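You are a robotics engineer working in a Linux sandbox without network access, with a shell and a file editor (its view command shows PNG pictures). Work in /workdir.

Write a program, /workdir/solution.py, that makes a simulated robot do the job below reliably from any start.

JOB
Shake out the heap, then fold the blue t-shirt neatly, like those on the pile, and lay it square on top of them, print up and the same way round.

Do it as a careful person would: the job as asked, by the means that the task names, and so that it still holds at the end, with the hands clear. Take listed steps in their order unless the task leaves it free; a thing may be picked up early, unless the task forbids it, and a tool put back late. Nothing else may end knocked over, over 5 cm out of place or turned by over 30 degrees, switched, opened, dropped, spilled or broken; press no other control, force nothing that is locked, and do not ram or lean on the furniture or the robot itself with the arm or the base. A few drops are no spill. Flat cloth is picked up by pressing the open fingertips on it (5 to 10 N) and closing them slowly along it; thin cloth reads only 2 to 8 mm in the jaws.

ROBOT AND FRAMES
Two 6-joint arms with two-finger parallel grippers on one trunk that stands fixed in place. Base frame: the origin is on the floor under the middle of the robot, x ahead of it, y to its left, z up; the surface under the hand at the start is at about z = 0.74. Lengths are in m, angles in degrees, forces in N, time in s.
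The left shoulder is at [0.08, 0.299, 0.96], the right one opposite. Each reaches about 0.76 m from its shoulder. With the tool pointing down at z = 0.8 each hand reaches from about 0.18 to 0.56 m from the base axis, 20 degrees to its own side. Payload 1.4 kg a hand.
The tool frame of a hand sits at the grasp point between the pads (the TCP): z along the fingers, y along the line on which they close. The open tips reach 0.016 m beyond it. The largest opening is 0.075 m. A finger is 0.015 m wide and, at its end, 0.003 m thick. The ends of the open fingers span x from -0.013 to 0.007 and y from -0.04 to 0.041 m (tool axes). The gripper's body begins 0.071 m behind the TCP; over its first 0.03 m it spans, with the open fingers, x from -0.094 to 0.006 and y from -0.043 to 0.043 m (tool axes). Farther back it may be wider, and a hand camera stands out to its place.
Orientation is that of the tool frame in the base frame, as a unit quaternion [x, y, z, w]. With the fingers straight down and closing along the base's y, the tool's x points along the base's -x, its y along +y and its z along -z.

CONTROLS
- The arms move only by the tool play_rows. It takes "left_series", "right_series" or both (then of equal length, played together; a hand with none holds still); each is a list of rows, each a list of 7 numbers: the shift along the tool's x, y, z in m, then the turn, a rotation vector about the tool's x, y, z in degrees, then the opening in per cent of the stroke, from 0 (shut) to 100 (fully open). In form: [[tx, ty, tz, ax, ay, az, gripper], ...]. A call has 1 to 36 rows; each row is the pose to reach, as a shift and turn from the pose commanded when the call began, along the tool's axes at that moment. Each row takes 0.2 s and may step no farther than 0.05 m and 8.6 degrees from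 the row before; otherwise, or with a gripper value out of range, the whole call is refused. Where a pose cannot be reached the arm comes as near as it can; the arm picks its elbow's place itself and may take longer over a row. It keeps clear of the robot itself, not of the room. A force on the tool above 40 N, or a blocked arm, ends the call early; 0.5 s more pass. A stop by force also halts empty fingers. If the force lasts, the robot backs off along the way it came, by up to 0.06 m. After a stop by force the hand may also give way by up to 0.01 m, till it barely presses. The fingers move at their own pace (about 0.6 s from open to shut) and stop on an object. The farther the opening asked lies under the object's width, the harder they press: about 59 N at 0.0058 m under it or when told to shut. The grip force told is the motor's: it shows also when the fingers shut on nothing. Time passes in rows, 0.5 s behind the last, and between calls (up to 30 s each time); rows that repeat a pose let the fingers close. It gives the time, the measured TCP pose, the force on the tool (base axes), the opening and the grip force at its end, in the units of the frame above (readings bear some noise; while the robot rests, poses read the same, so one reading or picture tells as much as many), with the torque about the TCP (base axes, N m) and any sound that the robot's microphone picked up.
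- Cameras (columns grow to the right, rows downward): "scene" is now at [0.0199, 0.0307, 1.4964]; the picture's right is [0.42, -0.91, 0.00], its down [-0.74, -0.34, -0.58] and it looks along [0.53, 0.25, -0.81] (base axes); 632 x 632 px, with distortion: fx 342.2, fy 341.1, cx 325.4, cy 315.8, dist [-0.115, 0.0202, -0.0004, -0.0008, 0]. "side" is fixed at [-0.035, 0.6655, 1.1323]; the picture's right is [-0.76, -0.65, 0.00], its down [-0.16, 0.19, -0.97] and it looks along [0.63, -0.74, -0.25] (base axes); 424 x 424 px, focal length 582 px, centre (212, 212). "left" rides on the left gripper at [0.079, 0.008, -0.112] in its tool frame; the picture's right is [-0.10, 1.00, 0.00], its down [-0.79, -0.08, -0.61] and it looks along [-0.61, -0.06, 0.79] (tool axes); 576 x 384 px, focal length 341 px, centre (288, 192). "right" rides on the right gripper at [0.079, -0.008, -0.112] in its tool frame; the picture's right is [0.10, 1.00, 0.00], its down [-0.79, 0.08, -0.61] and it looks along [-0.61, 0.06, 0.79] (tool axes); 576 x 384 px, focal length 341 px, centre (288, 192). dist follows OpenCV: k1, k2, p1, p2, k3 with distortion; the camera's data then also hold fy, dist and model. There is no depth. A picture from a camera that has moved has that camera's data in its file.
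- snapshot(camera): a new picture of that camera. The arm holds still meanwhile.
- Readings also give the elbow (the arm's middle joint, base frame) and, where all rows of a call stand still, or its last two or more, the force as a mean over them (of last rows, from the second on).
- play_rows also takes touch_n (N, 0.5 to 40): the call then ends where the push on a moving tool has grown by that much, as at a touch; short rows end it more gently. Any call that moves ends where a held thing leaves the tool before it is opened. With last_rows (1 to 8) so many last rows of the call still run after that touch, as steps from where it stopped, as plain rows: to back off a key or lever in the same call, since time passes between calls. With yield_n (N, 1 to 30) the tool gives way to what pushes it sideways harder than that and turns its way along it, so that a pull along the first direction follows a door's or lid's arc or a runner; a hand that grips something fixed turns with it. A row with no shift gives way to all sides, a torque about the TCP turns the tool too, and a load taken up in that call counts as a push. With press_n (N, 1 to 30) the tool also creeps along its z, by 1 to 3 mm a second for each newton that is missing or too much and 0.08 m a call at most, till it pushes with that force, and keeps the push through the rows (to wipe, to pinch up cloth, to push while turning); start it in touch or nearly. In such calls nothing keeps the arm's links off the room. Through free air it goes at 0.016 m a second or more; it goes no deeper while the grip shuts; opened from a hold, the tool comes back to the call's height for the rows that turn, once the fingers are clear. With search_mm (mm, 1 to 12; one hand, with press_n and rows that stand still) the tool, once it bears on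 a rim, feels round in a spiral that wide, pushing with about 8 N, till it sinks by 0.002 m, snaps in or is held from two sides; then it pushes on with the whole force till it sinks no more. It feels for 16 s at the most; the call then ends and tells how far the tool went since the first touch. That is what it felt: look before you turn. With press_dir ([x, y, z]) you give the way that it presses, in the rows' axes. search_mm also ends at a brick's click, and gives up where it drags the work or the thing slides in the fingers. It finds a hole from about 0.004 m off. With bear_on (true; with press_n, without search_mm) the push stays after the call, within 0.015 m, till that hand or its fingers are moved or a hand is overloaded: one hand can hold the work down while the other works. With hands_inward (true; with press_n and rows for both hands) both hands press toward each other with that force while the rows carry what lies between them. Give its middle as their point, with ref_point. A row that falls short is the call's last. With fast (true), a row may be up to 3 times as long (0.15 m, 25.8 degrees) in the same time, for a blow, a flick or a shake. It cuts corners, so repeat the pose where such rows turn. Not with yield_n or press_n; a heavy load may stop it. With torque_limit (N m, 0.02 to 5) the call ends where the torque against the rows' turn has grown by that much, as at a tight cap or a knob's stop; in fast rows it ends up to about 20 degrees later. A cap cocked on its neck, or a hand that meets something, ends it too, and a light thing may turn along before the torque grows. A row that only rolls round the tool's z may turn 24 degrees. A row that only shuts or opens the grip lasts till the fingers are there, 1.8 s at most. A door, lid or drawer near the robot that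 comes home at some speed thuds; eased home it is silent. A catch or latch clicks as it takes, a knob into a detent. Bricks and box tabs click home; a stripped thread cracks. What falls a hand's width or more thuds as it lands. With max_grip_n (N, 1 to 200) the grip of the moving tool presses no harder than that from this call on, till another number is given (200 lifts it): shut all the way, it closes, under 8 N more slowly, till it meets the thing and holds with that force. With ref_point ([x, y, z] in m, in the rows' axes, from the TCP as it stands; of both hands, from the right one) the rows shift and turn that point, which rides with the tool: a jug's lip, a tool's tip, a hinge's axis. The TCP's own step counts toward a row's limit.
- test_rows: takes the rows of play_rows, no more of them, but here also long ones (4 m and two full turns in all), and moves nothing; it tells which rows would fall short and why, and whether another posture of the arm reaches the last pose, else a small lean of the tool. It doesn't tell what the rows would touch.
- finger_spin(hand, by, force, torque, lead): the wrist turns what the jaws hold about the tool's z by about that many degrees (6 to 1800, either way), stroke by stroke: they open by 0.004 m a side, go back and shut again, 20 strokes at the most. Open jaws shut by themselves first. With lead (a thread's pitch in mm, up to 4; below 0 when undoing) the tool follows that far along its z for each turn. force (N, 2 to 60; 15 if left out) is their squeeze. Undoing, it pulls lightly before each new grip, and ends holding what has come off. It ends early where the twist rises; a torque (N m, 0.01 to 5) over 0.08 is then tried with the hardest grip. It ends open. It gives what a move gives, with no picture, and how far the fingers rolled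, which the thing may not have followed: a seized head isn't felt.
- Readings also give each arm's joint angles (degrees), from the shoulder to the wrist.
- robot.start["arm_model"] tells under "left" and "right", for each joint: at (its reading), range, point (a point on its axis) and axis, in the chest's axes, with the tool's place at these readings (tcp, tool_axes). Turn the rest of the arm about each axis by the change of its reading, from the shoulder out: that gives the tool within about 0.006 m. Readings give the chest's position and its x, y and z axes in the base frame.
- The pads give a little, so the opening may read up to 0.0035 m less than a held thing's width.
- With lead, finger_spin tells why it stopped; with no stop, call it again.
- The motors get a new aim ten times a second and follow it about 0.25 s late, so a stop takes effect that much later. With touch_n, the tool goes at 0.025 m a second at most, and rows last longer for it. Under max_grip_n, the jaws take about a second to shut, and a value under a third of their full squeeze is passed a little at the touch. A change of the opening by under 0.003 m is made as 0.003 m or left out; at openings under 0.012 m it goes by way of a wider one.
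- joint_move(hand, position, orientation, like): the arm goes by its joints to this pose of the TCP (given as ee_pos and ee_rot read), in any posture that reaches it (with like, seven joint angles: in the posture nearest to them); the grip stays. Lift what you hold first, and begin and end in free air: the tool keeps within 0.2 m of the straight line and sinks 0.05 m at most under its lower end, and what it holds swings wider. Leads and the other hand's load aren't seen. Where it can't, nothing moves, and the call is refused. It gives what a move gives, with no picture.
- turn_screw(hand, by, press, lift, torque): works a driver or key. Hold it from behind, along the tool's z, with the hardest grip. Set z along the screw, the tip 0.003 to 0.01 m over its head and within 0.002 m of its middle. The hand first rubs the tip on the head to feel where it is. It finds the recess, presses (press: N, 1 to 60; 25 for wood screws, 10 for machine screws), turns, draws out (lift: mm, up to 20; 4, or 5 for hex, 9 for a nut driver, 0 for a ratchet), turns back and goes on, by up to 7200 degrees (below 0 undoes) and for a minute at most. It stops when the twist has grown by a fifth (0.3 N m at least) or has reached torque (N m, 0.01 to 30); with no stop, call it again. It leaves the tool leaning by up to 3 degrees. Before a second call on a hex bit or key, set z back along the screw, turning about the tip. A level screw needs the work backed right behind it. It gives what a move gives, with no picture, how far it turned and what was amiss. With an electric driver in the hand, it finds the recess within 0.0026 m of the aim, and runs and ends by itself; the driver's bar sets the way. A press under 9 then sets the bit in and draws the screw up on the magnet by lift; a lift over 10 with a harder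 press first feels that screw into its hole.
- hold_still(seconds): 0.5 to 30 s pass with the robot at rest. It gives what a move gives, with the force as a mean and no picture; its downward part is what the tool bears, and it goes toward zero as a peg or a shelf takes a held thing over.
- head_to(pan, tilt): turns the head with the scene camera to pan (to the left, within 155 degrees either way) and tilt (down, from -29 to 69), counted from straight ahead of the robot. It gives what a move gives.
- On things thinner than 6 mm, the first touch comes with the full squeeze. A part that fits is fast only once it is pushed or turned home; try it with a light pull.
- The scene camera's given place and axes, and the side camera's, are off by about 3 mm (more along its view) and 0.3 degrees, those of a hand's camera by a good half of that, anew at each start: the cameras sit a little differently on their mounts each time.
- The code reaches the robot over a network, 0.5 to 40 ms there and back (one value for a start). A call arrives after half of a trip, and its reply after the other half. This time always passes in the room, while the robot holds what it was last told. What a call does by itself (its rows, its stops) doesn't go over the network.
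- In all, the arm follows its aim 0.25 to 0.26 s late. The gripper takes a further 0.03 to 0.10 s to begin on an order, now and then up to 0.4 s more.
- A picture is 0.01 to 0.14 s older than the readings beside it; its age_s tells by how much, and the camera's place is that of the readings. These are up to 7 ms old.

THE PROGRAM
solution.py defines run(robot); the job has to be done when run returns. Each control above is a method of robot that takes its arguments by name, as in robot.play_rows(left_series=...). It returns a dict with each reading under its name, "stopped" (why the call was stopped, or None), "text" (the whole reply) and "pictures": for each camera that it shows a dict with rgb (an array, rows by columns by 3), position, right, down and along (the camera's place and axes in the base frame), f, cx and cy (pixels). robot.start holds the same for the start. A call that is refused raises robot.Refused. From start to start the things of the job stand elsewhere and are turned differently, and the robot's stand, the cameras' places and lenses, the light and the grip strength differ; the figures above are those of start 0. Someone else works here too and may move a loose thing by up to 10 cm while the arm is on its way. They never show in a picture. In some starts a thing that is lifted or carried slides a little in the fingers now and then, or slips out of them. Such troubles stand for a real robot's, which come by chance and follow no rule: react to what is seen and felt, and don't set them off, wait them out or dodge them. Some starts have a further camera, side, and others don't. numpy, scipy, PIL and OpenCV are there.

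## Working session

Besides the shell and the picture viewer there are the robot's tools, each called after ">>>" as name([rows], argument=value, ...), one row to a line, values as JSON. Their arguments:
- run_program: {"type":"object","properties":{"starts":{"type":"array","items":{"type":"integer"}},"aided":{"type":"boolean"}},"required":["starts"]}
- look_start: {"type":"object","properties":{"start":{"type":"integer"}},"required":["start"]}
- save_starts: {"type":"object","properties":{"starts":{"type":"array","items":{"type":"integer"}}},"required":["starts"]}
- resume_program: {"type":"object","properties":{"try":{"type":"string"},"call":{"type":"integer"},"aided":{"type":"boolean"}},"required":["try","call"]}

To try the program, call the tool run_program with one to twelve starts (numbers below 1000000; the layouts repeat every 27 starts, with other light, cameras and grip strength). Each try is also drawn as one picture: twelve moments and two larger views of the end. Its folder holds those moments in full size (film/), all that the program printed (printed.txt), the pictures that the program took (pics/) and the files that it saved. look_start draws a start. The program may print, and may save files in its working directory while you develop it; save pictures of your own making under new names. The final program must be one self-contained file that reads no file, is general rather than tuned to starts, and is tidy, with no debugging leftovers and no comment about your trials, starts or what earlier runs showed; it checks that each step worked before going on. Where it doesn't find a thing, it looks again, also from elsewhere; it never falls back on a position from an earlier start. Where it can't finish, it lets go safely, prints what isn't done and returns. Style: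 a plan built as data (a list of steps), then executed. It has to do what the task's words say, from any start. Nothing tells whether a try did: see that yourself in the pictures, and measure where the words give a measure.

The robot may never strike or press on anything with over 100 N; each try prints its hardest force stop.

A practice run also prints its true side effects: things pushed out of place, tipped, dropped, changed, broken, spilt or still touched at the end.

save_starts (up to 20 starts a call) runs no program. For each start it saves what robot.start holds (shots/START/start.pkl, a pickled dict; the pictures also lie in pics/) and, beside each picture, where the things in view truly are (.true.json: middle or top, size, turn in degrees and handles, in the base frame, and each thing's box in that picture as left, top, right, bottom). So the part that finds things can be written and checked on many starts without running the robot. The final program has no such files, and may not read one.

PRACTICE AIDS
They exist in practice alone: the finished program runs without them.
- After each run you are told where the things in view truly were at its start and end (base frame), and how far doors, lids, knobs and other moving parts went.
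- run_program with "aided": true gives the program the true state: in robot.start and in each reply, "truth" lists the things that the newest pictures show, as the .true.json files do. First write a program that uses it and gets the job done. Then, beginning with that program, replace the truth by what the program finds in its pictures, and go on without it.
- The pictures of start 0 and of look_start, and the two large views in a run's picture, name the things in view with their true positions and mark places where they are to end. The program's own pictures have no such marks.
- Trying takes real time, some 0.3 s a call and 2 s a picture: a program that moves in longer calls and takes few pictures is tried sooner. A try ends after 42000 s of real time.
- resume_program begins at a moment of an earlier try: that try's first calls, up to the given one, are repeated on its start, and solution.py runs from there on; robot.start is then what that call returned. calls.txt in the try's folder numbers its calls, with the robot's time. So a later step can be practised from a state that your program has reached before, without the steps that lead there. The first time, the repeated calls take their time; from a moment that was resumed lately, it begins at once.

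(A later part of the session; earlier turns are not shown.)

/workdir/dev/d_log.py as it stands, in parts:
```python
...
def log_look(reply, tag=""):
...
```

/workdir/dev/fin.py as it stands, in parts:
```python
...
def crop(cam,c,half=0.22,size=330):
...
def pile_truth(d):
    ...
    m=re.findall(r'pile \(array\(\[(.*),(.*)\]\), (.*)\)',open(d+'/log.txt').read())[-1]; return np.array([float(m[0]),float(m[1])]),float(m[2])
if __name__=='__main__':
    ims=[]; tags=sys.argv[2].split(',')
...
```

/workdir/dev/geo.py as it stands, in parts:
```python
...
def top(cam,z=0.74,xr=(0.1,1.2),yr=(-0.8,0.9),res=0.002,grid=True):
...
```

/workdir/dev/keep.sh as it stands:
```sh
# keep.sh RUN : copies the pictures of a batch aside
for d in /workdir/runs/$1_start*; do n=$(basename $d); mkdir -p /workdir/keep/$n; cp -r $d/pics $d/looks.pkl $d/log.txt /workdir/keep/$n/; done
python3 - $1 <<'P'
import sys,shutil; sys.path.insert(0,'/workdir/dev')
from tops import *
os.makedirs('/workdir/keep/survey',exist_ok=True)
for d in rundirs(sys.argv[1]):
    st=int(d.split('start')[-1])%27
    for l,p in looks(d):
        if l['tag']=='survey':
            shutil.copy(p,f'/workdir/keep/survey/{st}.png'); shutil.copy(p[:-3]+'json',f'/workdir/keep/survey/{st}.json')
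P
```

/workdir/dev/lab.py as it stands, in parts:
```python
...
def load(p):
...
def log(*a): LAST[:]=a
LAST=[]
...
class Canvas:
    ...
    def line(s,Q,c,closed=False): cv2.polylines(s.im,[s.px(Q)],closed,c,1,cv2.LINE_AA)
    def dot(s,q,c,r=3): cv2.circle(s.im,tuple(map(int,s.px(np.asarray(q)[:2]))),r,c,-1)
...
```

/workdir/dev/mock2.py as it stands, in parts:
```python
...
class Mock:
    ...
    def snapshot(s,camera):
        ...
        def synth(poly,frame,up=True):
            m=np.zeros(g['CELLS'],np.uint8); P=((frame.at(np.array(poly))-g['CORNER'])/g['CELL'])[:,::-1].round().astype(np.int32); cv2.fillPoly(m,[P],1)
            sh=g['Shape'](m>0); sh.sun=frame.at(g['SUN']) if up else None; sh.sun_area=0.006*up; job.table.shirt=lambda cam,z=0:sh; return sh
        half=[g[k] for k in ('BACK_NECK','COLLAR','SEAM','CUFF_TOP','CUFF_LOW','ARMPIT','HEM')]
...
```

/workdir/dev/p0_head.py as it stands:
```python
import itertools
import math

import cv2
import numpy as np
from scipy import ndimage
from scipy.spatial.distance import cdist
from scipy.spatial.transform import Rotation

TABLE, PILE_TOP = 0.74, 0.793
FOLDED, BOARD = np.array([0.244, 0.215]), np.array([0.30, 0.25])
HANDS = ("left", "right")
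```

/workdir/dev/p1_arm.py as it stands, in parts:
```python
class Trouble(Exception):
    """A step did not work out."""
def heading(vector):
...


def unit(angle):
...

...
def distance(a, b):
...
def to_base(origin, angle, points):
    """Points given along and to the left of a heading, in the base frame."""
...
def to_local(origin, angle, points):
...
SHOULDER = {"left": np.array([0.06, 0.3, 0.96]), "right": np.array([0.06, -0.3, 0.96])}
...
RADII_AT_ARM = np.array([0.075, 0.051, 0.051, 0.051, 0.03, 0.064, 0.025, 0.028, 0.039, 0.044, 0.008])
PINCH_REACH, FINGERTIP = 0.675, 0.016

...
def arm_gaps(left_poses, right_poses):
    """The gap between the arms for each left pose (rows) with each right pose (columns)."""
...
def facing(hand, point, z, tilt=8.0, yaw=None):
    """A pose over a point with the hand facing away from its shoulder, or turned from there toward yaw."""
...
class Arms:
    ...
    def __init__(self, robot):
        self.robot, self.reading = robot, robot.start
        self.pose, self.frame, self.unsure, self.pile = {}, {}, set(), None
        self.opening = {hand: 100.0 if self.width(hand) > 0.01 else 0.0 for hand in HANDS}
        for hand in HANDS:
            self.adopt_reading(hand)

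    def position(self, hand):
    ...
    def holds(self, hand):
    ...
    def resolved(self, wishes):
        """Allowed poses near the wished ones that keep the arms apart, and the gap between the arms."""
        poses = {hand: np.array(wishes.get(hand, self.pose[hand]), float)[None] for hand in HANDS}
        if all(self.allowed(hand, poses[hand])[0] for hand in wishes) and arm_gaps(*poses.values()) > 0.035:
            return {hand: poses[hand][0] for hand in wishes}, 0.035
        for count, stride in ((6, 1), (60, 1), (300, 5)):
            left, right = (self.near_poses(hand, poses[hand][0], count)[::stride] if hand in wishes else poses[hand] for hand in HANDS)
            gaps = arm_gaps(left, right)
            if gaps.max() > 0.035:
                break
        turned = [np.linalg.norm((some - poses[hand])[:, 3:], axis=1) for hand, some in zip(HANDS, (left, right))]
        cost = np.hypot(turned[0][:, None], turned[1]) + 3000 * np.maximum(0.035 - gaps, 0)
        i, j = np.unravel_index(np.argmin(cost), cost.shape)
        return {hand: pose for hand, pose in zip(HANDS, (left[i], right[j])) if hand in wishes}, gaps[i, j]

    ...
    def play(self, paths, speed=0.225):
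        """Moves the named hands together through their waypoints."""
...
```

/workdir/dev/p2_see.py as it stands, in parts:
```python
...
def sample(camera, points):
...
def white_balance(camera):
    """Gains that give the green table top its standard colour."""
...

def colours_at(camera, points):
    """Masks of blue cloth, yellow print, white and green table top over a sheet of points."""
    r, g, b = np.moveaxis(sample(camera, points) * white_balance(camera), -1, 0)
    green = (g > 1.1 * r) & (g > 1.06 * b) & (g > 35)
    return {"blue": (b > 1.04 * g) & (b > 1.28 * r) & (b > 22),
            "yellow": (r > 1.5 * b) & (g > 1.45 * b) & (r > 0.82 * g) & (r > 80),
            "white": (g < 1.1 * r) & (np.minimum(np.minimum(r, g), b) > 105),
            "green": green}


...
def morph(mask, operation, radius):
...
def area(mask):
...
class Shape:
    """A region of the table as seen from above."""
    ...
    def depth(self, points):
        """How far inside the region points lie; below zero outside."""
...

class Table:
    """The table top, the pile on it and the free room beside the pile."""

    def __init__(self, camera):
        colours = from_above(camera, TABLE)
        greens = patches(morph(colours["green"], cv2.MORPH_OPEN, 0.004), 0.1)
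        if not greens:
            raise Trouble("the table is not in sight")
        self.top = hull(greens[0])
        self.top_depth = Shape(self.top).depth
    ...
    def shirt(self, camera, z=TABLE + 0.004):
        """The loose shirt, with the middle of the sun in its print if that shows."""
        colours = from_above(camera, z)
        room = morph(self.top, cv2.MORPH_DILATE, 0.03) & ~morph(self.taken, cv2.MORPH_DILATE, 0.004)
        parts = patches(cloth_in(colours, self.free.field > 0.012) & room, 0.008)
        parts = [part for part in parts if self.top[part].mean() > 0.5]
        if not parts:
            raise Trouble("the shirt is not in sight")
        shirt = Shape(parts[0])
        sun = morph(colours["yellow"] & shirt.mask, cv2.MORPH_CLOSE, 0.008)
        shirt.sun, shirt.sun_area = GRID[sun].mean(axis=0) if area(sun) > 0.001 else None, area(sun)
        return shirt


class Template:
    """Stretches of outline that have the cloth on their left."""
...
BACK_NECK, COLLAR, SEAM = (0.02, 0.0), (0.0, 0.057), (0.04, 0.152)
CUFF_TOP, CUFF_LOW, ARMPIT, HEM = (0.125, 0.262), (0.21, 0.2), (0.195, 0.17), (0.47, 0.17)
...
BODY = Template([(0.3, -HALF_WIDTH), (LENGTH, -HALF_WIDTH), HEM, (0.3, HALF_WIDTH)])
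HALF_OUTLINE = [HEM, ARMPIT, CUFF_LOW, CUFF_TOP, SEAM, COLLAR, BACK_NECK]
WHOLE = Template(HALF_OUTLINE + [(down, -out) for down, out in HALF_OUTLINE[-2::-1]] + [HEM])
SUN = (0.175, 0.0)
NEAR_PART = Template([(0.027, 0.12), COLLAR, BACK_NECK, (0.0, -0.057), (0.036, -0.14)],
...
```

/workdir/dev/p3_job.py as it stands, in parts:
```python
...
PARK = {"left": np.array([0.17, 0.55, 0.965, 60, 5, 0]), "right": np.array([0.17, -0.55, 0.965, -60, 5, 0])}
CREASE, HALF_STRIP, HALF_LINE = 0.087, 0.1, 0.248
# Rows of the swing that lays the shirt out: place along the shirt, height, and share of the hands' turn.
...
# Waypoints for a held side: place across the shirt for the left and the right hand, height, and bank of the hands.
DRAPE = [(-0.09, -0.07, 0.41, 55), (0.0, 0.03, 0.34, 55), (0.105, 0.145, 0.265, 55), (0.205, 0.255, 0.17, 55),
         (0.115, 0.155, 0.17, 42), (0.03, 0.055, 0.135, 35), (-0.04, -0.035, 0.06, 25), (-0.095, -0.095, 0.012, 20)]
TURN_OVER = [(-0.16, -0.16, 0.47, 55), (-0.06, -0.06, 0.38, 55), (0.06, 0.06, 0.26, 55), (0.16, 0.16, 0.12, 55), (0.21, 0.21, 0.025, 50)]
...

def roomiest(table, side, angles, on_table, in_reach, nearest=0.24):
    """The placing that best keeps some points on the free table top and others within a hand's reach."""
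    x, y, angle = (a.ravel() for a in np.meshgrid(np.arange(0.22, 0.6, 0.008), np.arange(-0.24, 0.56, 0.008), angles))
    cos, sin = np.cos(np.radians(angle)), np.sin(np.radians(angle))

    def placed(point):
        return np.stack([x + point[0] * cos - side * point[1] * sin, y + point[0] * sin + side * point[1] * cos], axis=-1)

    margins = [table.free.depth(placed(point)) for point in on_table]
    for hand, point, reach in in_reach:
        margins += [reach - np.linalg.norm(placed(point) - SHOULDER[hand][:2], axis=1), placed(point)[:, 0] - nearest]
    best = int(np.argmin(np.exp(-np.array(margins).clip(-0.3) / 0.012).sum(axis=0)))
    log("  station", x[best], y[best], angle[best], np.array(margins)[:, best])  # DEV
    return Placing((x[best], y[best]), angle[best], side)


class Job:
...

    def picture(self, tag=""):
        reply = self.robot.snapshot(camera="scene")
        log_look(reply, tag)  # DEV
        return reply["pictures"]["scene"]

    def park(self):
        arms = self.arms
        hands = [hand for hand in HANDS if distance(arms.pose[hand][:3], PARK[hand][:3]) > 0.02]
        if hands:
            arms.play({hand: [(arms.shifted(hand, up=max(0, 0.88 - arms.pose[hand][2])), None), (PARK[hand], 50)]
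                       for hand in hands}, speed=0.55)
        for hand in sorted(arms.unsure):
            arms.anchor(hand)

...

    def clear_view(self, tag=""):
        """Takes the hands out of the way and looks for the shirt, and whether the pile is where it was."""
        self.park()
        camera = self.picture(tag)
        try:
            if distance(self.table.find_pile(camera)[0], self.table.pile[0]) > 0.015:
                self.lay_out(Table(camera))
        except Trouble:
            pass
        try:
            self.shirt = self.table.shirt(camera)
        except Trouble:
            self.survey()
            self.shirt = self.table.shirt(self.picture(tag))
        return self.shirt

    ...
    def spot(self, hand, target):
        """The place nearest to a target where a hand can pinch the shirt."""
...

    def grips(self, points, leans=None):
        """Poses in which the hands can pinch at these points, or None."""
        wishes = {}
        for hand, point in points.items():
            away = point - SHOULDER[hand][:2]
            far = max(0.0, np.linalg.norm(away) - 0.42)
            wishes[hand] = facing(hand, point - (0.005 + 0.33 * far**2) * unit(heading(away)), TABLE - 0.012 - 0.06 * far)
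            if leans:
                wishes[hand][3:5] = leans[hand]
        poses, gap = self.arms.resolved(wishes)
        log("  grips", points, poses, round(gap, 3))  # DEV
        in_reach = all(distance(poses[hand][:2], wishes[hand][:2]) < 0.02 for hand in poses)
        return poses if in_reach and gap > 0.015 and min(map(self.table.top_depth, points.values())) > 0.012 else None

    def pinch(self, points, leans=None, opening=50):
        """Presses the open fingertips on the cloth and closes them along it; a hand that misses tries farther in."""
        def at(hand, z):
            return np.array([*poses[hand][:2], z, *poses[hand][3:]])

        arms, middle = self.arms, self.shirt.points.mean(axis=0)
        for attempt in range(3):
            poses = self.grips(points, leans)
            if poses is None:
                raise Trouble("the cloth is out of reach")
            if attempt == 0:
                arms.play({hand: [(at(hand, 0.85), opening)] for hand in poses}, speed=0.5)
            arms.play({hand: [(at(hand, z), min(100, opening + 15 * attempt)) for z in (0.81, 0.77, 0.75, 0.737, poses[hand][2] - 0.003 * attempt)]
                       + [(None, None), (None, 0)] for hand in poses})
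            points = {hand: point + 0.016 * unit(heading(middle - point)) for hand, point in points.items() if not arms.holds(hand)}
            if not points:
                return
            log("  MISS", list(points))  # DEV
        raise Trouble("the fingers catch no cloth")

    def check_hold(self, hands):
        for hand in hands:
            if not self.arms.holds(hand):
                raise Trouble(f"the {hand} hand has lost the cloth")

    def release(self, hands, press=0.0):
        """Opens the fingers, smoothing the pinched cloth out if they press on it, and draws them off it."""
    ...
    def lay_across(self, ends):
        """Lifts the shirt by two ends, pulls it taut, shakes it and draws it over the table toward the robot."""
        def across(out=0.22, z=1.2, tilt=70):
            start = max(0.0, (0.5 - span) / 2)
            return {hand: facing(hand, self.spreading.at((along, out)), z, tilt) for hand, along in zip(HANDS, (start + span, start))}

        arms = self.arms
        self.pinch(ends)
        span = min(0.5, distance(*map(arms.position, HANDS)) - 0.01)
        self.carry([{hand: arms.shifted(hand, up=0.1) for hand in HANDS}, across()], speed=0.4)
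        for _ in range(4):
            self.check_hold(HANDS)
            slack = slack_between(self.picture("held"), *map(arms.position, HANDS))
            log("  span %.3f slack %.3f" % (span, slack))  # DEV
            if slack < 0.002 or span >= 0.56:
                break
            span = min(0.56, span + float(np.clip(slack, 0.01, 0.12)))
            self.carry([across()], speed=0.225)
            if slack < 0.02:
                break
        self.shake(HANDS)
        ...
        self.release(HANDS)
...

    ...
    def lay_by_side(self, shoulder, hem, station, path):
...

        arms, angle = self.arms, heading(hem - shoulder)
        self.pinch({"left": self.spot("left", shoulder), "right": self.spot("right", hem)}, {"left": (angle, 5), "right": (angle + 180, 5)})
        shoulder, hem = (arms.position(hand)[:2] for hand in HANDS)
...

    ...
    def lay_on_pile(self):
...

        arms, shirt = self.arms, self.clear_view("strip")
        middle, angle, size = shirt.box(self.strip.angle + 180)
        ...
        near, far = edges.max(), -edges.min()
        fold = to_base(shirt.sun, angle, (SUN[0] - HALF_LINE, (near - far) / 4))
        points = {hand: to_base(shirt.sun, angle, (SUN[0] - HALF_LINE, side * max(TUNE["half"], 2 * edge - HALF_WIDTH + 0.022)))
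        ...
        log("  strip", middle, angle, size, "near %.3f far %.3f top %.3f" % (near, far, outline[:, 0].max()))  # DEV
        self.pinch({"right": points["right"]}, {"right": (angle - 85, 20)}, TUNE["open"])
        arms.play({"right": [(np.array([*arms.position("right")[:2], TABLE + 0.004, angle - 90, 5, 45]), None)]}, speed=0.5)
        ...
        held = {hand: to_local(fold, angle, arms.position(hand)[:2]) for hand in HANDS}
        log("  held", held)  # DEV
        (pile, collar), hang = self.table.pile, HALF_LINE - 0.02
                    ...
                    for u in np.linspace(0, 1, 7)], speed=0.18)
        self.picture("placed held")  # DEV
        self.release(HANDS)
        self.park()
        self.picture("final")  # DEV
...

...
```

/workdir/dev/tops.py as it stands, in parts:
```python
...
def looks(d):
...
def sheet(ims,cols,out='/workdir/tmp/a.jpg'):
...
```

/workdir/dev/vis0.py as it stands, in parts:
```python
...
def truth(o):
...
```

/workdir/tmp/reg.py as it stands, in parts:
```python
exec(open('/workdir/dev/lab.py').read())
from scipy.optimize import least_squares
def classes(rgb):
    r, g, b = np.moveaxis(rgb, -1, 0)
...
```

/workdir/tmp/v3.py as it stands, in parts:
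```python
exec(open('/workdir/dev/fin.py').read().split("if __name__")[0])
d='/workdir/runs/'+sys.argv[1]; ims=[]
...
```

View /workdir/tmp/a.jpg

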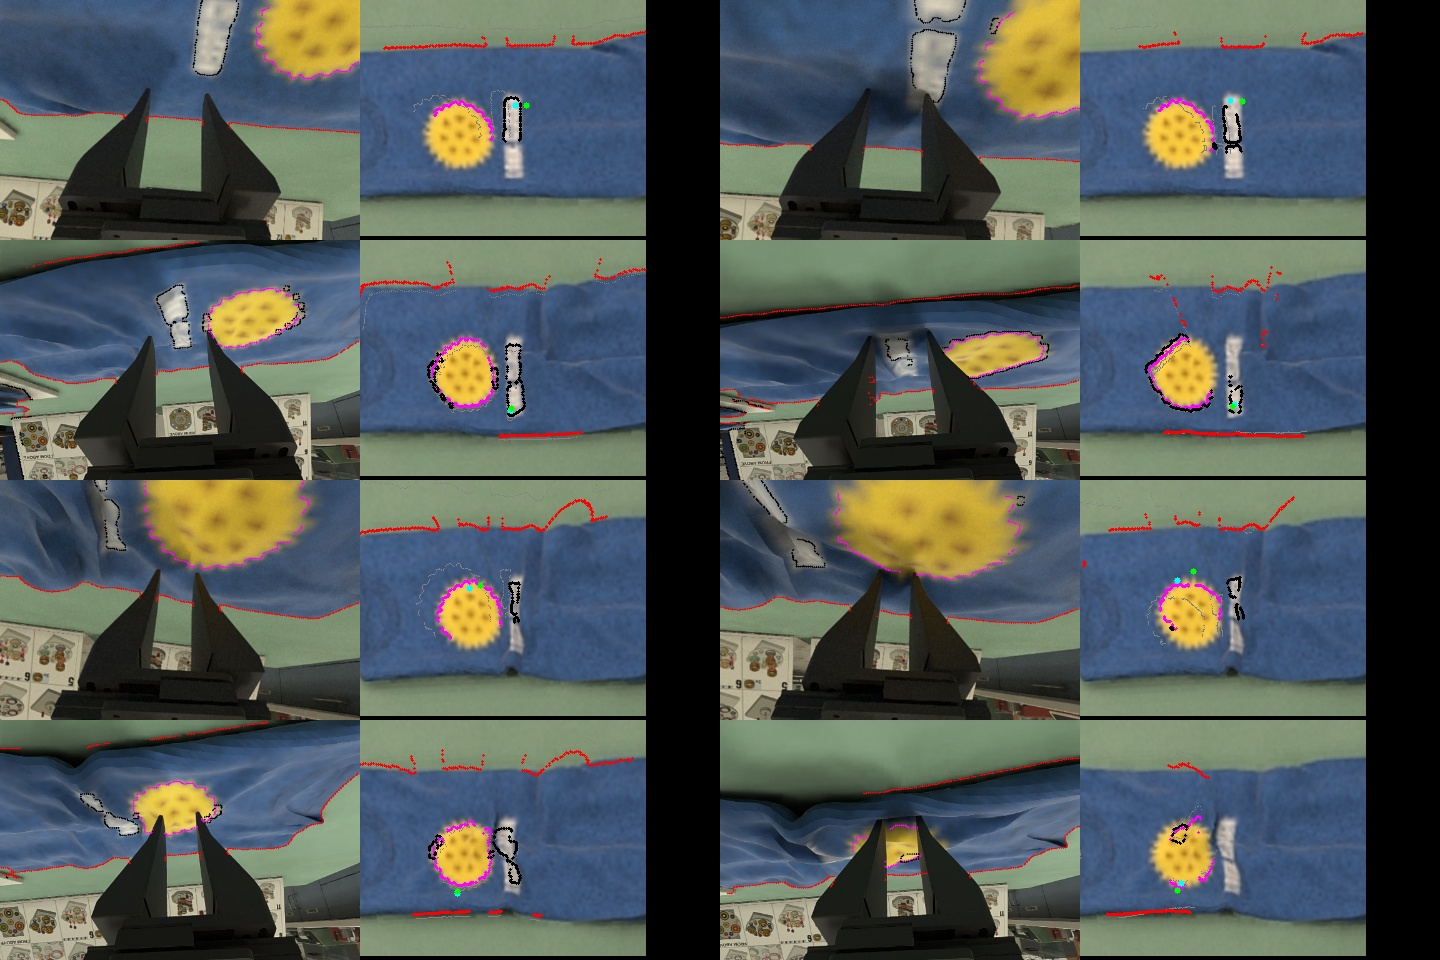

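```bash
cd /workdir && cp dev/p3_job.py dev/p3_018_old.py && python3 - <<'E'
def sub(f,a,b,n=1):
    s=open(f).read(); assert s.count(a)>=1,(f,a); open(f,'w').write(s.replace(a,b) if n==0 else s.replace(a,b,n))
sub('dev/p0_head.py',"from scipy.spatial.distance","from scipy.optimize import least_squares\nfrom scipy.spatial.distance")
f='dev/p1_arm.py'
sub(f,"self.pose, self.frame, self.unsure, self.pile = {}, {}, set(), None","self.pose, self.frame, self.unsure, self.pile, self.gap = {}, {}, set(), None, WIDE_GAP")
sub(f,"PINCH_REACH, FINGERTIP = 0.675, 0.016","PINCH_REACH, FINGERTIP, WIDE_GAP, CLOSE_GAP = 0.675, 0.016, 0.035, 0.022")
sub(f,"arm_gaps(*poses.values()) > 0.035:\n            return {hand: poses[hand][0] for hand in wishes}, 0.035","arm_gaps(*poses.values()) > self.gap:\n            return {hand: poses[hand][0] for hand in wishes}, self.gap")
sub(f,"gaps.max() > 0.035","gaps.max() > self.gap"); sub(f,"np.maximum(0.035 - gaps, 0)","np.maximum(self.gap - gaps, 0)")
f='dev/p2_see.py'
sub(f,'''def colours_at(camera, points):
    """Masks of blue cloth, yellow print, white and green table top over a sheet of points."""
    r, g, b = np.moveaxis(sample(camera, points) * white_balance(camera), -1, 0)
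    green = (g > 1.1 * r) & (g > 1.06 * b) & (g > 35)
''','''def colours_in(picture, darkest=35):
    """Masks of blue cloth, yellow print, white and green table top."""
    r, g, b = np.moveaxis(picture, -1, 0)
''')
sub(f,'''            "green": green}
''','''            "green": (g > 1.1 * r) & (g > 1.06 * b) & (g > darkest)}


def colours_at(camera, points):
    return colours_in(sample(camera, points) * white_balance(camera))
''')
sub(f,'''class Table:
''','''def reading_error(camera, tip, marks):
    """How far fingertips truly lie from where they are read, judged by the borders of the cloth in their own camera.

    marks gives for each colour that borders on the blue its shape on the table and its height.
    """
    def grown(mask, pixels):
        return cv2.dilate(cv2.morphologyEx(mask.astype(np.uint8), cv2.MORPH_OPEN, np.ones((7, 7))), np.ones((2 * pixels + 1,) * 2)) > 0

    def on_cloth(colour, error):
        turn = Rotation.from_rotvec(error[3:])
        eye, turned = tip + error[:3] + turn.apply(camera["position"] - tip), turn.apply(rays[colour])
        return (eye + turned * (marks[colour][1] - eye[2]) / np.minimum(turned[:, 2:], -0.05))[:, :2]

    def misfits(error, slack):
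        gaps = np.concatenate([marks[colour][0].depth(on_cloth(colour, error)) / (slack - 0.002 / rays[colour][:, 2]) for colour in rays])
        return np.append(np.sign(gaps) * np.sqrt(np.log1p(gaps**2) * 60 / max(len(gaps), 150)), error / usual)

    colours = colours_in(cv2.GaussianBlur(camera["rgb"].astype(np.float32), (0, 0), 1.2) * white_balance(camera), darkest=60)
    colours["white"] &= ~grown(colours["yellow"], 14)
    error, usual, rays = np.zeros(6), np.array([0.015, 0.015, 0.012, 0.06, 0.06, 0.06]), {}
    for colour in marks:
        rows, columns = (a[::3] for a in np.nonzero(grown(colours[colour], 1) & ~grown(colours[colour], 0) & grown(colours["blue"], 10)))
        seen = camera["along"] + (np.outer(columns - camera["cx"], camera["right"]) + np.outer(rows - camera["cy"], camera["down"])) / camera["f"]
        rays[colour] = seen / np.linalg.norm(seen, axis=1, keepdims=True)
        rays[colour] = rays[colour][(np.linalg.norm(on_cloth(colour, error) - tip[:2], axis=1) < 0.27) & (rays[colour][:, 2] < -0.2)]
    for slack in (0.008, 0.0):
        error = least_squares(misfits, error, x_scale=usual, args=(slack,), max_nfev=25).x
    log("  located", (error[:3] * 1000).round(), np.degrees(error[3:]).round(1), "cost %.0f" % (misfits(error, 0) ** 2).sum(), [len(r) for r in rays.values()])  # DEV
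    reading_error.seen = {colour: on_cloth(colour, error) for colour in rays}  # DEV
    return error[:3].clip(-0.03, 0.03)


class Table:
''')
sub(f,'''else None, area(sun)
''','''else None, area(sun)
        letters = morph(colours["white"] & (shirt.field > 0.01) & ~morph(sun, cv2.MORPH_DILATE, 0.008), cv2.MORPH_OPEN, 0.003)
        shirt.marks = {colour: (Shape(mask), z) for colour, mask in (("green", shirt.mask), ("yellow", sun), ("white", letters)) if mask.any()}
''')
sub(f,'''HALF_OUTLINE = [HEM, ARMPIT, CUFF_LOW, CUFF_TOP, SEAM, COLLAR, BACK_NECK]
WHOLE = Template(HALF_OUTLINE + [(down, -out) for down, out in HALF_OUTLINE[-2::-1]] + [HEM])
''','')
f='dev/p3_job.py'
s=open(f).read()
a=s.index('    def grips(self'); b=s.index('    def check_hold')
s=s[:a]+'''    def grips(self, points, leans=None):
        """Poses in which the hands can pinch at these points, or None."""
        wishes = {}
        for hand, point in points.items():
            away = point - SHOULDER[hand][:2]
            far = max(0.0, np.linalg.norm(away) - 0.42)
            wishes[hand] = facing(hand, point - (0.004 + 0.2 * far**2) * unit(heading(away)), TABLE - 0.012 - 0.06 * far)
            if leans:
                wishes[hand][3:5] = leans[hand]
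        poses, gap = self.arms.resolved(wishes)
        log("  grips", points, poses, round(gap, 3))  # DEV
        in_reach = all(distance(poses[hand][:2], wishes[hand][:2]) < 0.02 for hand in poses)
        return poses if in_reach and gap > 0.015 and min(map(self.table.top_depth, points.values())) > 0.012 else None

    def sight(self, points, leans):
        """Holds the hands just over points of the shirt; returns how far their cameras show them to be from their readings."""
        arms, middle = self.arms, np.mean(list(points.values()), axis=0)
        poses = self.grips({hand: point + 0.006 * unit(heading(point - middle)) for hand, point in points.items()}, leans)
        if poses is None:
            raise Trouble("the cloth is out of reach")
        arms.play({hand: [(at_height(poses[hand], z), 50) for z in (0.85, 0.81, 0.79)] + [(None, None)] for hand in poses}, speed=0.5)
        return {hand: reading_error(self.picture("sight", hand), arms.position(hand), self.shirt.marks) for hand in poses}

    def pinch(self, points, leans=None):
        """Presses the open fingertips on the cloth and closes them along it; a hand that misses tries farther in."""
        arms, middle = self.arms, self.shirt.points.mean(axis=0)
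        for attempt in range(3):
            poses = self.grips(points, leans)
            if poses is None:
                raise Trouble("the cloth is out of reach")
            if any(arms.pose[hand][2] > 0.8 for hand in poses):
                arms.play({hand: [(at_height(pose, z), 50) for z in (0.85, 0.81)] for hand, pose in poses.items()}, speed=0.5)
            arms.play({hand: [(at_height(pose, z), 50 + 15 * attempt) for z in (0.79, 0.77, 0.75, 0.737, pose[2] - 0.003 * attempt)]
                       + [(None, None), (None, 0)] for hand, pose in poses.items()})
            points = {hand: point + 0.016 * unit(heading(middle - point)) for hand, point in points.items() if not arms.holds(hand)}
            if not points:
                return
            log("  MISS", list(points))  # DEV
        raise Trouble("the fingers catch no cloth")

    def pinch_exactly(self, points, leans):
        errors = self.sight(points, leans)
        self.pinch({hand: point - errors[hand][:2] for hand, point in points.items()}, leans)
        for hand in points: self.picture("pinched", hand)  # DEV
        return errors

'''+s[b:]
s=s.replace('''    def picture(self, tag=""):
        reply = self.robot.snapshot(camera="scene")
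        log_look(reply, tag)  # DEV
        return reply["pictures"]["scene"]''','''    def picture(self, tag="", camera="scene"):
        reply = self.robot.snapshot(camera=camera)
        log_look(reply, tag)  # DEV
        return reply["pictures"][camera]''')
s=s.replace('''    def clear_view(self, tag=""):''','''    def clear_view(self, tag="", z=TABLE + 0.004):''').replace("self.shirt = self.table.shirt(camera)","self.shirt = self.table.shirt(camera, z)").replace("self.table.shirt(self.picture(tag))","self.table.shirt(self.picture(tag), z)")
s=s.replace('''self.pinch({"left": self.spot("left", shoulder), "right": self.spot("right", hem)}, {''','''self.pinch_exactly({"left": self.spot("left", shoulder), "right": self.spot("right", hem)}, {''')
s=s.replace('''        self.check_hold(HANDS)
        self.release(HANDS, press=0.008)''','''        self.check_hold(HANDS)
        self.picture("draped")  # DEV
        self.release(HANDS, press=0.008)''')
s=s.replace("CREASE, HALF_STRIP, HALF_LINE = 0.087,","CREASE, HALF_STRIP, HALF_LINE = 0.095,")
s=s.replace('''DRAPE = [(-0.09, -0.07, 0.41, 55), (0.0, 0.03, 0.34, 55), (0.105, 0.145, 0.265, 55), (0.205, 0.255, 0.17, 55),
         (0.115, 0.155, 0.17, 42), (0.03, 0.055, 0.135, 35),''','''DRAPE = [(-0.09, -0.08, 0.41, 55), (0.0, 0.01, 0.34, 55), (0.105, 0.115, 0.265, 55), (0.205, 0.23, 0.17, 55),
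         (0.115, 0.135, 0.17, 42), (0.03, 0.045, 0.135, 35),''')
s=s.replace('self.clear_view("strip")','self.clear_view("strip", TABLE + 0.009)')
a=s.index('        self.pinch({"right": points["right"]}'); b=s.index('        log("  held"')
s=s[:a]+'''        arms.gap = CLOSE_GAP
        self.pinch_exactly(points, {"left": (angle - 80, 40), "right": (angle - 62, 22)})
        held = {hand: to_local(fold, angle, points[hand]) for hand in HANDS}
'''+s[b:]
s=s.replace('''        self.picture("placed held")  # DEV
''','''        self.picture("placed held")  # DEV
        for hand in HANDS: self.picture("placed held", hand)  # DEV
''')
s=s.replace("(near - far) / 4","(near - far) / 3")
s=s.replace('''def roomiest(''','''def at_height(pose, z):
    return np.array([*pose[:2], z, *pose[3:]])


def roomiest(''')
s=s.replace('''        for hand in sorted(arms.unsure):''','''        arms.gap = WIDE_GAP
        for hand in sorted(arms.unsure):''')
open(f,'w').write(s)
E
sh dev/build.sh; sed -i "s/sh.sun_area=0.006\*up;/sh.sun_area=0.006*up; sh.marks={}; g['reading_error']=lambda *a:np.zeros(3);/" dev/mock2.py; tail -n 12 dev/mock2.py; python3 dev/mock2.py 0,2,8 pile
cat > dev/sights.py <<'E'
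"""sights.py RUN starts: hand camera fits"""
exec(open('/workdir/dev/lab.py').read())
ims=[]
for st in sys.argv[2:]:
    d=f'/workdir/runs/{sys.argv[1]}_start{st}'; M=pickle.load(open(d+'/moves.pkl','rb'))
    for l,p in looks(d):
        if l['tag']=='survey': T=Table(load(p))
        if l['tag'] in('strip','after','flat'): scene=load(p); z=TABLE+(0.004 if l['tag']=='flat' else 0.009); sh=None
        if l['tag'] in('sight','hover'):
            cam=load(p); sh=sh or T.shirt(scene,z)
            h='left' if 'left' in p else 'right'; m=[m for m in M if m['n']<l['n']][-1]; r=m['r']
            tip=np.array(r[h+'_ee_pos'])+Rotation.from_quat(r[h+'_ee_rot']).apply([0,0,0.016])
            e=reading_error(cam,tip,sh.marks); a=heading(tip[:2]-SHOULDER[h][:2]); print(st,l['n'],h[0],tip,'rad,tan',(to_local(0,a,e[:2])*1000).round(),*LAST[1:])
            cv=Canvas(scene,(tip[0]-0.15,tip[0]+0.15),(tip[1]-0.15,tip[1]+0.15),0.0019,z,f'{st} {l["n"]} {h[0]}')
            for k,col in zip(('green','yellow','white'),((255,0,0),(255,0,255),(0,0,0))):
                for q in reading_error.seen.get(k,[]): cv.dot(q,col,0)
            cv.dot(tip,(0,255,255),2); cv.dot(tip+e,(0,255,0),2)
            H=cv.im.shape[0]; ims.append(np.hstack([cv2.resize(cam['rgb'],(H*3//2,H),interpolation=cv2.INTER_AREA),cv.im]))
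sheet(ims,4)
E
python3 dev/sights.py 019 0
```

```text
                    if d[1]>0.001 or d[2]>8: print('   ',d[0],d[4].round(2),(d[5]-d[4]).round(3),'%.3f'%d[3])
        step('survey',job.survey)
        if 'all' in sys.argv:
            synth(full,job.flat,False); step('shake',job.shake_out); job.hem_toward=job.flat.angle; g['ROUNDS']=2; step('spread',job.spread)
            def hem1():
                job.lay_across({'left':job.spreading.at((0.45,0.33)),'right':job.spreading.at((0.02,0.04))}); job.park()
                job.lay_by_hem({'left':job.spreading.at((0.4,0.27)),'right':job.spreading.at((0.1,0.27))}); job.park()
            step('hem1',hem1); step('flat',job.lay_flat)
        job.shirt=synth(full,job.flat,True); job.placing=job.flat
        step('sides',job.fold_sides)
        synth([(0,0.1),(0.47,0.1),(0.47,-0.1),(0,-0.1)],job.strip); step('pile',job.lay_on_pile)
        print('strip',job.strip.origin.round(2),job.strip.angle,'pile',job.table.pile[0].round(2),job.table.pile[1])
0 survey ok 2s cpu0.3 d0 a6 g35 | 0 sides ok 15s cpu0.1 d0 a43 g35 | 0 pile ok 24s cpu0.3 d0 a32 g22 | 
    r [ 0.49  0.09  1.06  0.   -0.73 49.21] [ 0.  0.  0. -6.  6.  6.] 0.070
    l [  0.6   -0.24   1.06 -85.23  45.    48.07] [ 0.  0.  0.  0. 12. 30.] 0.067
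    l [  0.6   -0.24   1.03 -85.23  45.    48.07] [ 0.  0.  0.  0. 12. 24.] 0.064
    l [  0.56  -0.25   1.02 -85.23  45.    43.32] [ 0.  0.  0.  0. 12. 12.] 0.061
    l [  0.52  -0.25   0.99 -85.23  45.    38.54] [ 0.  0.  0. -6.  6.  6.] 0.060
strip [0.44 0.34] -90.0 pile [ 0.49 -0.31] 4.771946337365359
2 survey ok 2s cpu0.3 d0 a6 g35 | 2 sides ok 14s cpu0.1 d0 a0 g35 | 2 pile ok 25s cpu0.4 d12 a64 g22 | 
    r [   0.48   -0.26    1.06 -112.6   -23.58   56.94] [ 0.  0.  0.  0. 12.  0.] 0.063
    l [   0.56   -0.31    1.06 -112.6    45.     56.73] [-0.008  0.009  0.    42.    42.    24.   ] 0.070
    l [   0.56   -0.31    1.03 -112.6    45.     56.73] [-0.004  0.005  0.    42.    42.    24.   ] 0.068
    l [   0.52   -0.3     1.02 -112.6    45.     53.21] [ 0.  0.  0.  6.  6. 12.] 0.056
    r [   0.3    -0.33    0.81 -112.6   -10.68   40.87] [  0.   0.   0.  12.   0. -12.] 0.076
    l [ 0.23  0.28  0.93 -2.76 19.55 12.75] [  0.   0.   0.   0. -12.   0.] 0.447
    l [ 0.22  0.35  0.94 12.93 15.91  9.56] [  0.   0.   0.   0. -12.   0.] 0.462
strip [0.47 0.34] -98.0 pile [ 0.43 -0.32] -22.59760849941255
8 survey ok 2s cpu0.3 d0 a6 g35 | 8 sides ok 14s cpu0.1 d0 a17 g35 | 8 pile ok 27s cpu0.6 d18 a71 g20 | 
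    l [ 0.35  0.14  0.73 24.   40.    0.  ] [ 0.  0.  0. 12.  3.  0.] 0.022
    r [ 0.46  0.16  0.72 42.   22.    0.  ] [ 0.  0.  0. 18.  6.  0.] 0.022
    r [ 0.45  0.16  0.72 42.   22.    0.  ] [ 0.  0.  0. 12.  6.  0.] 0.020
    r [ 0.46  0.16  0.86 14.   -2.   34.48] [ 0.  0.  0. -6. 12.  6.] 0.068
    l [  0.35   0.14   0.78  21.75  43.75 -14.62] [ 0.  0.  0.  6. -6.  6.] 0.045
    l [  0.35   0.14   0.79  19.    44.   -19.5 ] [ 0.  0.  0. 12. -6.  0.] 0.050
    l [  0.35   0.14   0.81  16.25  44.25 -24.37] [  0.   0.   0.   0. -12.   6.] 0.049
    l [  0.35   0.14   0.83  13.5   44.5  -29.25] [  0.   0.   0.   0. -12.   0.] 0.058
    r [ 0.46  0.16  1.06 14.   -2.   44.94] [ 0.  0.  0. -6. 12. 18.] 0.069
    l [  0.77  -0.02   1.06 -56.43  47.05  42.79] [ 0.  0.  0. -6. 24. 42.] 0.023
    r [  0.83  -0.11   1.06 -56.43   0.05  58.49] [-0.017 -0.004  0.    30.    60.    24.   ] 0.023
    l [  0.77  -0.02   1.03 -56.43  47.05  42.79] [  0.   0.   0. -18.  12.  36.] 0.023
    r [  0.83  -0.11   1.03 -56.43   0.05  58.49] [-0.012 -0.003  0.    30.    60.    24.   ] 0.023
    l [  0.74  -0.04   1.02 -56.43  46.65  37.49] [ 0.  0.  0.  0. 24. 12.] 0.028
    r [  0.8   -0.13   1.02 -56.43  -0.35  55.24] [  0.   0.   0. -12.  12.  18.] 0.028
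    l [  0.71  -0.06   0.99 -56.43  45.95  32.29] [ 0.  0.  0.  0. 18.  6.] 0.052
    r [  0.77  -0.15   0.99 -56.43  -1.05  51.98] [ 0.  0.  0. -6.  6. 12.] 0.052
    l [  0.67  -0.08   0.95 -56.43  45.    27.25] [ 0.  0.  0.  0. 12.  6.] 0.041
    r [  0.74  -0.17   0.95 -56.43  -2.    48.69] [ 0.  0.  0. -6.  6.  6.] 0.041
    l [  0.64  -0.1    0.91 -56.43  45.    22.46] [0. 0. 0. 0. 6. 6.] 0.043
strip [0.35 0.39] -76.0 pile [ 0.7  -0.13] 33.56504314217531
0 8 r [0.453 0.082 0.793] rad,tan [-11.  -9.] [ -1. -14.  -7.] [-3.4  2.2 -3.3] cost 15 [200, 114, 112]
0 21 l [0.361 0.09  0.785] rad,tan [6. 2.] [ 6. -1.  1.] [ 0.5 -1.2  0.8] cost 23 [301, 158, 116]
0 34 r [0.449 0.148 0.78 ] rad,tan [-10. -12.] [  2. -16. -14.] [-2.1  2.1 -1.1] cost 30 [223, 173, 89]
0 47 l [0.358 0.164 0.784] rad,tan [4. 2.] [5. 0. 5.] [2.4 2.1 1.3] cost 26 [284, 143, 98]
```

>>> resume_program(try="017_start0", call=50, aided=true)

```text
start 0: the program ran to its end; ended at 139 s after 35 calls; force stops 0; side effects: none; picture: runs/020_start0/film.png
truly, at the start (base frame, m): blue t-shirt middle [0.52, 0.261, 0.775], its own corners (two of the hem, then the upper outer ends) [[0.525, 0.341, 0.742], [0.543, 0.266, 0.741], [0.422, 0.244, 0.741], [0.593, 0.322, 0.743]], the middle of its top edge [0.467, 0.17, 0.741], 17% lying open; folded blue t-shirt middle [0.491, -0.302, 0.783], turned -86.0 degrees; folded blue t-shirt middle [0.485, -0.297, 0.762], turned -89.0 degrees
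truly, at the end (base frame, m): blue t-shirt middle [0.493, -0.319, 0.803], its own corners (two of the hem, then the upper outer ends) [[0.578, -0.243, 0.8], [0.555, -0.386, 0.804], [0.581, -0.413, 0.753], [0.559, -0.328, 0.807]], the middle of its top edge [0.609, -0.271, 0.795], 30% lying open; folded blue t-shirt middle [0.491, -0.302, 0.783], turned -86.0 degrees; folded blue t-shirt middle [0.485, -0.297, 0.762], turned -89.0 degrees; shirt board middle [0.481, -0.301, 0.746], turned -87.0 degrees
```

```bash
cd /workdir; sh dev/keep.sh 020; grep -vE "^  #.* t=|LOOK (sight|pinched|survey)|station" runs/020_start0/log.txt | cut -c1-240 | sed "s/'//g" | grep -v "0.965"; cat > dev/all.py <<'E'
"""all.py RUN starts: the last stages, one row per try"""
exec(open('/workdir/dev/fin.py').read().split("if __name__")[0])
tags=sys.argv[2].split(','); S=int(os.environ.get('S',300)); ims=[]
for run in sys.argv[3:]:
    d='/workdir/runs/'+(run if '_' in run else sys.argv[1]+'_start'+run); P=pile_truth(d)
    for l,p in looks(d):
        tag=l['tag']; name=p.split('_')[-1][:-4]
        if (tag if name=='scene' else tag+':'+('side' if name=='side' else 'hand')) not in tags: continue
        cam=load(p); t=[t for t in (l['truth'] or []) if t['name']=='blue t-shirt']
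        if name in HANDS: im=cv2.resize(cam['rgb'][:,96:480],(S,S),interpolation=cv2.INTER_AREA)
        elif name=='side' or tag in('hanging','draping'): im=crop(cam,t[0]['centre'] if t else [*(P[0]+0.12*unit(P[1])),0.95] if tag=='hanging' else [*P[0],0.8],0.3 if tag=='draping' else 0.2,S)[0]
        else:
            c,half,z=(P[0],0.17,0.812) if tag in('final','placed held') else (t[0]['centre'] if t else [0.44,0.1],0.27 if tag!='flat' else 0.31,0.748)
            cv=Canvas(cam,(c[0]-half,c[0]+half),(c[1]-half,c[1]+half),2*half/S,z); 
            if tag in('final','placed held'): cv.line(to_base(*P,np.array([[1,1],[1,-1],[-1,-1],[-1,1]])*FOLDED/2),(0,190,0),True)
            cv.truth(l); im=cv2.resize(cv.im,(S,S))
        im=np.clip(im*1.35,0,255).astype(np.uint8); cv2.putText(im,f"{run} #{l['n']} {tag}",(3,14),0,0.45,(255,255,0),1,cv2.LINE_AA); ims.append(im)
sheet(ims,min(len(ims),int(os.environ.get('C',6))))
E
C=5 python3 dev/all.py 020 "flat,pinched:hand,draped,strip,hanging,placed held,placed held:hand,final,hanging:side,final:side" 0
```

```text
STEP find the table and the pile t 96.6
  #1 joint_move 97.4
  #2 joint_move 98.1
  pile (array([ 0.491, -0.309]), 4.3010984667900125)
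  #5 LOOK flat {centre: [0.475, 0.085, 0.745], top_z: 0.769, own_corners: [[0.352, -0.163, 0.742], [0.633, -0.11, 0.759], [0.633, 0.254, 0.761], [0.242, 0.195, 0.707]], lies_open: 0.85, neck: [0.482, 0.3, 0.742]}
  flat misfit 0.0045 area 0.161 sun 0.0060 [0.451 0.3  ] -85.0 [0.173 0.013]
STEP fold its sides under t 98.1
  collar match 0.77 turn -6
  grips {left: array([0.392, 0.274]), right: array([ 0.398, -0.166])} {left: array([  0.388,   0.274,   0.728, -88.728,   5.   ,   0.   ]), right: array([ 0.394, -0.167,  0.728, 91.272,  5.   ,  0.   ])} 0.035
      l [0.388 0.274 0.79 ] y-89 t5 b0 err=[4 1 8] F=[0 1 3] w=37.4
      r [ 0.394 -0.167  0.79 ] y91 t5 b0 err=[ 4 -1  9] F=[ 1 -1  2] w=37.6
  located [ 4.  1. -2.] [ 0.8  1.4 -2. ] cost 203 [546, 35, 31]
  located [ -4. -17.  -3.] [-1.2  2.  -2.9] cost 373 [117, 0, 229]
  grips {left: array([0.388, 0.267]), right: array([ 0.402, -0.143])} {left: array([  0.384,   0.267,   0.728, -88.728,   5.   ,   0.   ]), right: array([ 0.398, -0.145,  0.728, 91.272,  5.   ,  0.   ])} 0.035
      l [0.384 0.267 0.728] y-89 t5 b0 err=[ 7  2 10] F=[0 0 7] w=3.1
      r [ 0.398 -0.145  0.728] y91 t5 b0 err=[10  1 15] F=[-1 -1  6] w=2.9
      l [0.346 0.306 1.15 ] y-90 t5 b55 err=[ 0 -4 -9] F=[-1 -3 -4] w=2.9
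      r [ 0.356 -0.116  1.15 ] y90 t5 b-55 err=[  1   6 -10] F=[ 1 -2 -4] w=2.9
  #13 LOOK draping {centre: [0.356, 0.122, 1.012], top_z: 1.155, own_corners: [[0.357, -0.135, 1.064], [0.394, -0.119, 0.874], [0.377, 0.254, 0.794], [0.328, 0.259, 0.987]], lies_open: 0.17, neck: [0.351, 0.333, 1.067]}
      l [0.341 0.306 0.752] y-90 t5 b20 err=[-2  2  2] F=[0 2 3] w=2.9
      r [ 0.341 -0.116  0.752] y90 t5 b-20 err=[ 7 -1  9] F=[1 0 4] w=2.6
  #15 LOOK draped {centre: [0.431, 0.118, 0.748], top_z: 0.774, own_corners: [[0.399, -0.142, 0.742], [0.482, -0.129, 0.742], [0.39, 0.243, 0.741], [0.481, 0.253, 0.752]], lies_open: 0.53, neck: [0.42, 0.335, 0.746]}
      l [0.326 0.31  0.819] y-90 t5 b20 err=[16 -2  2] F=[-1  0 -2] w=37.8
      r [ 0.326 -0.12   0.819] y90 t5 b-20 err=[ 7  4 -3] F=[-1 -2 -1] w=37.6
STEP fold it in half and lay it on the pile t 114.5
  #18 LOOK strip {centre: [0.432, 0.118, 0.747], top_z: 0.767, own_corners: [[0.4, -0.14, 0.742], [0.482, -0.129, 0.742], [0.39, 0.243, 0.741], [0.481, 0.253, 0.752]], lies_open: 0.53, neck: [0.423, 0.335, 0.742]}
  strip [0.434 0.097] 91.0 [0.478 0.212] near 0.098 far 0.108 top 0.175
  grips {left: array([0.367, 0.094]), right: array([0.503, 0.096])} {left: array([ 0.363,  0.096,  0.728, 11.   , 40.   ,  0.   ]), right: array([ 0.495,  0.089,  0.718, 29.   , 22.   ,  0.   ])} 0.022
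      l [0.363 0.096 0.79 ] y11 t40 b0 err=[ 1 -2  5] F=[1 1 2] w=37.8
      r [0.495 0.089 0.79 ] y29 t25 b0 err=[-6 -5  1] F=[-7 -7  0] w=37.6
  located [ 2. -3.  5.] [ 0.9 -0.2  1.9] cost 23 [219, 138, 94]
  located [ -1. -13. -11.] [-3.1  2.4 -3.6] cost 15 [199, 149, 177]
  grips {left: array([0.371, 0.097]), right: array([0.498, 0.109])} {left: array([ 0.368,  0.099,  0.728, 11.   , 40.   ,  0.   ]), right: array([ 0.49 ,  0.102,  0.717, 29.   , 25.   ,  0.   ])} 0.03
      l [0.368 0.099 0.728] y11 t40 b0 err=[ 12 -10  15] F=[-1 -1  6] w=3.7
      r [0.49  0.102 0.717] y29 t25 b0 err=[15 12 38] F=[-6 -4  7] w=2.9
  held {left: array([-0.   ,  0.058]), right: array([ 0.   , -0.065])}
      l [ 0.601 -0.242  1.061] y-92 t51 b78 err=[ 1  7 -9] F=[-8  8 -3] w=3.1
      r [ 0.61  -0.366  1.061] y-86 t-2 b60 err=[-2  3  2] F=[-8  3 -3] w=2.6
  #26 LOOK hanging {centre: [0.624, -0.309, 0.94], top_z: 1.06, own_corners: [[0.621, -0.254, 0.831], [0.581, -0.394, 0.831], [0.637, -0.423, 0.822], [0.628, -0.32, 0.876]], lies_open: 0.12, neck: [0.625, -0.259, 0.828]}
  #27 LOOK hanging {centre: [0.624, -0.31, 0.94], top_z: 1.06, own_corners: [[0.623, -0.253, 0.831], [0.579, -0.398, 0.832], [0.635, -0.432, 0.823], [0.628, -0.32, 0.876]], lies_open: 0.12, neck: [0.628, -0.259, 0.828]}
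      l [ 0.373 -0.259  0.813] y-86 t45 b21 err=[ 9  6 -4] F=[ 6 -7 -1] w=3.1
      r [ 0.383 -0.383  0.813] y-86 t-2 b40 err=[1 2 5] F=[1 1 3] w=2.6
  #29 LOOK placed held {centre: [0.493, -0.319, 0.803], top_z: 0.837, own_corners: [[0.578, -0.243, 0.801], [0.554, -0.386, 0.805], [0.581, -0.413, 0.753], [0.558, -0.328, 0.808]], lies_open: 0.3, neck: [0.609, -0.271, 0.795]}
  #30 LOOK placed held {centre: [0.493, -0.319, 0.803], top_z: 0.837, own_corners: [[0.578, -0.243, 0.801], [0.554, -0.386, 0.805], [0.581, -0.413, 0.753], [0.559, -0.328, 0.807]], lies_open: 0.3, neck: [0.609, -0.271, 0.795]}
  #31 LOOK placed held {centre: [0.493, -0.319, 0.803], top_z: 0.837, own_corners: [[0.578, -0.243, 0.801], [0.555, -0.386, 0.805], [0.581, -0.413, 0.753], [0.559, -0.328, 0.807]], lies_open: 0.3, neck: [0.609, -0.271, 0.795]}
      l [ 0.36  -0.228  0.868] y-86 t45 b21 err=[ 7 -5 -1] F=[ 5 -8  1] w=38.1
      r [ 0.354 -0.386  0.872] y-86 t-2 b40 err=[ 6 -5 -2] F=[-1  4 -1] w=37.6
  #34 LOOK final {centre: [0.493, -0.319, 0.803], top_z: 0.836, own_corners: [[0.578, -0.243, 0.8], [0.555, -0.386, 0.804], [0.581, -0.413, 0.753], [0.559, -0.328, 0.807]], lies_open: 0.3, neck: [0.609, -0.271, 0.795]}
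  #35 LOOK final {centre: [0.493, -0.319, 0.803], top_z: 0.836, own_corners: [[0.578, -0.243, 0.8], [0.555, -0.386, 0.804], [0.581, -0.413, 0.753], [0.559, -0.328, 0.807]], lies_open: 0.3, neck: [0.609, -0.271, 0.795]}
END 139.0
```

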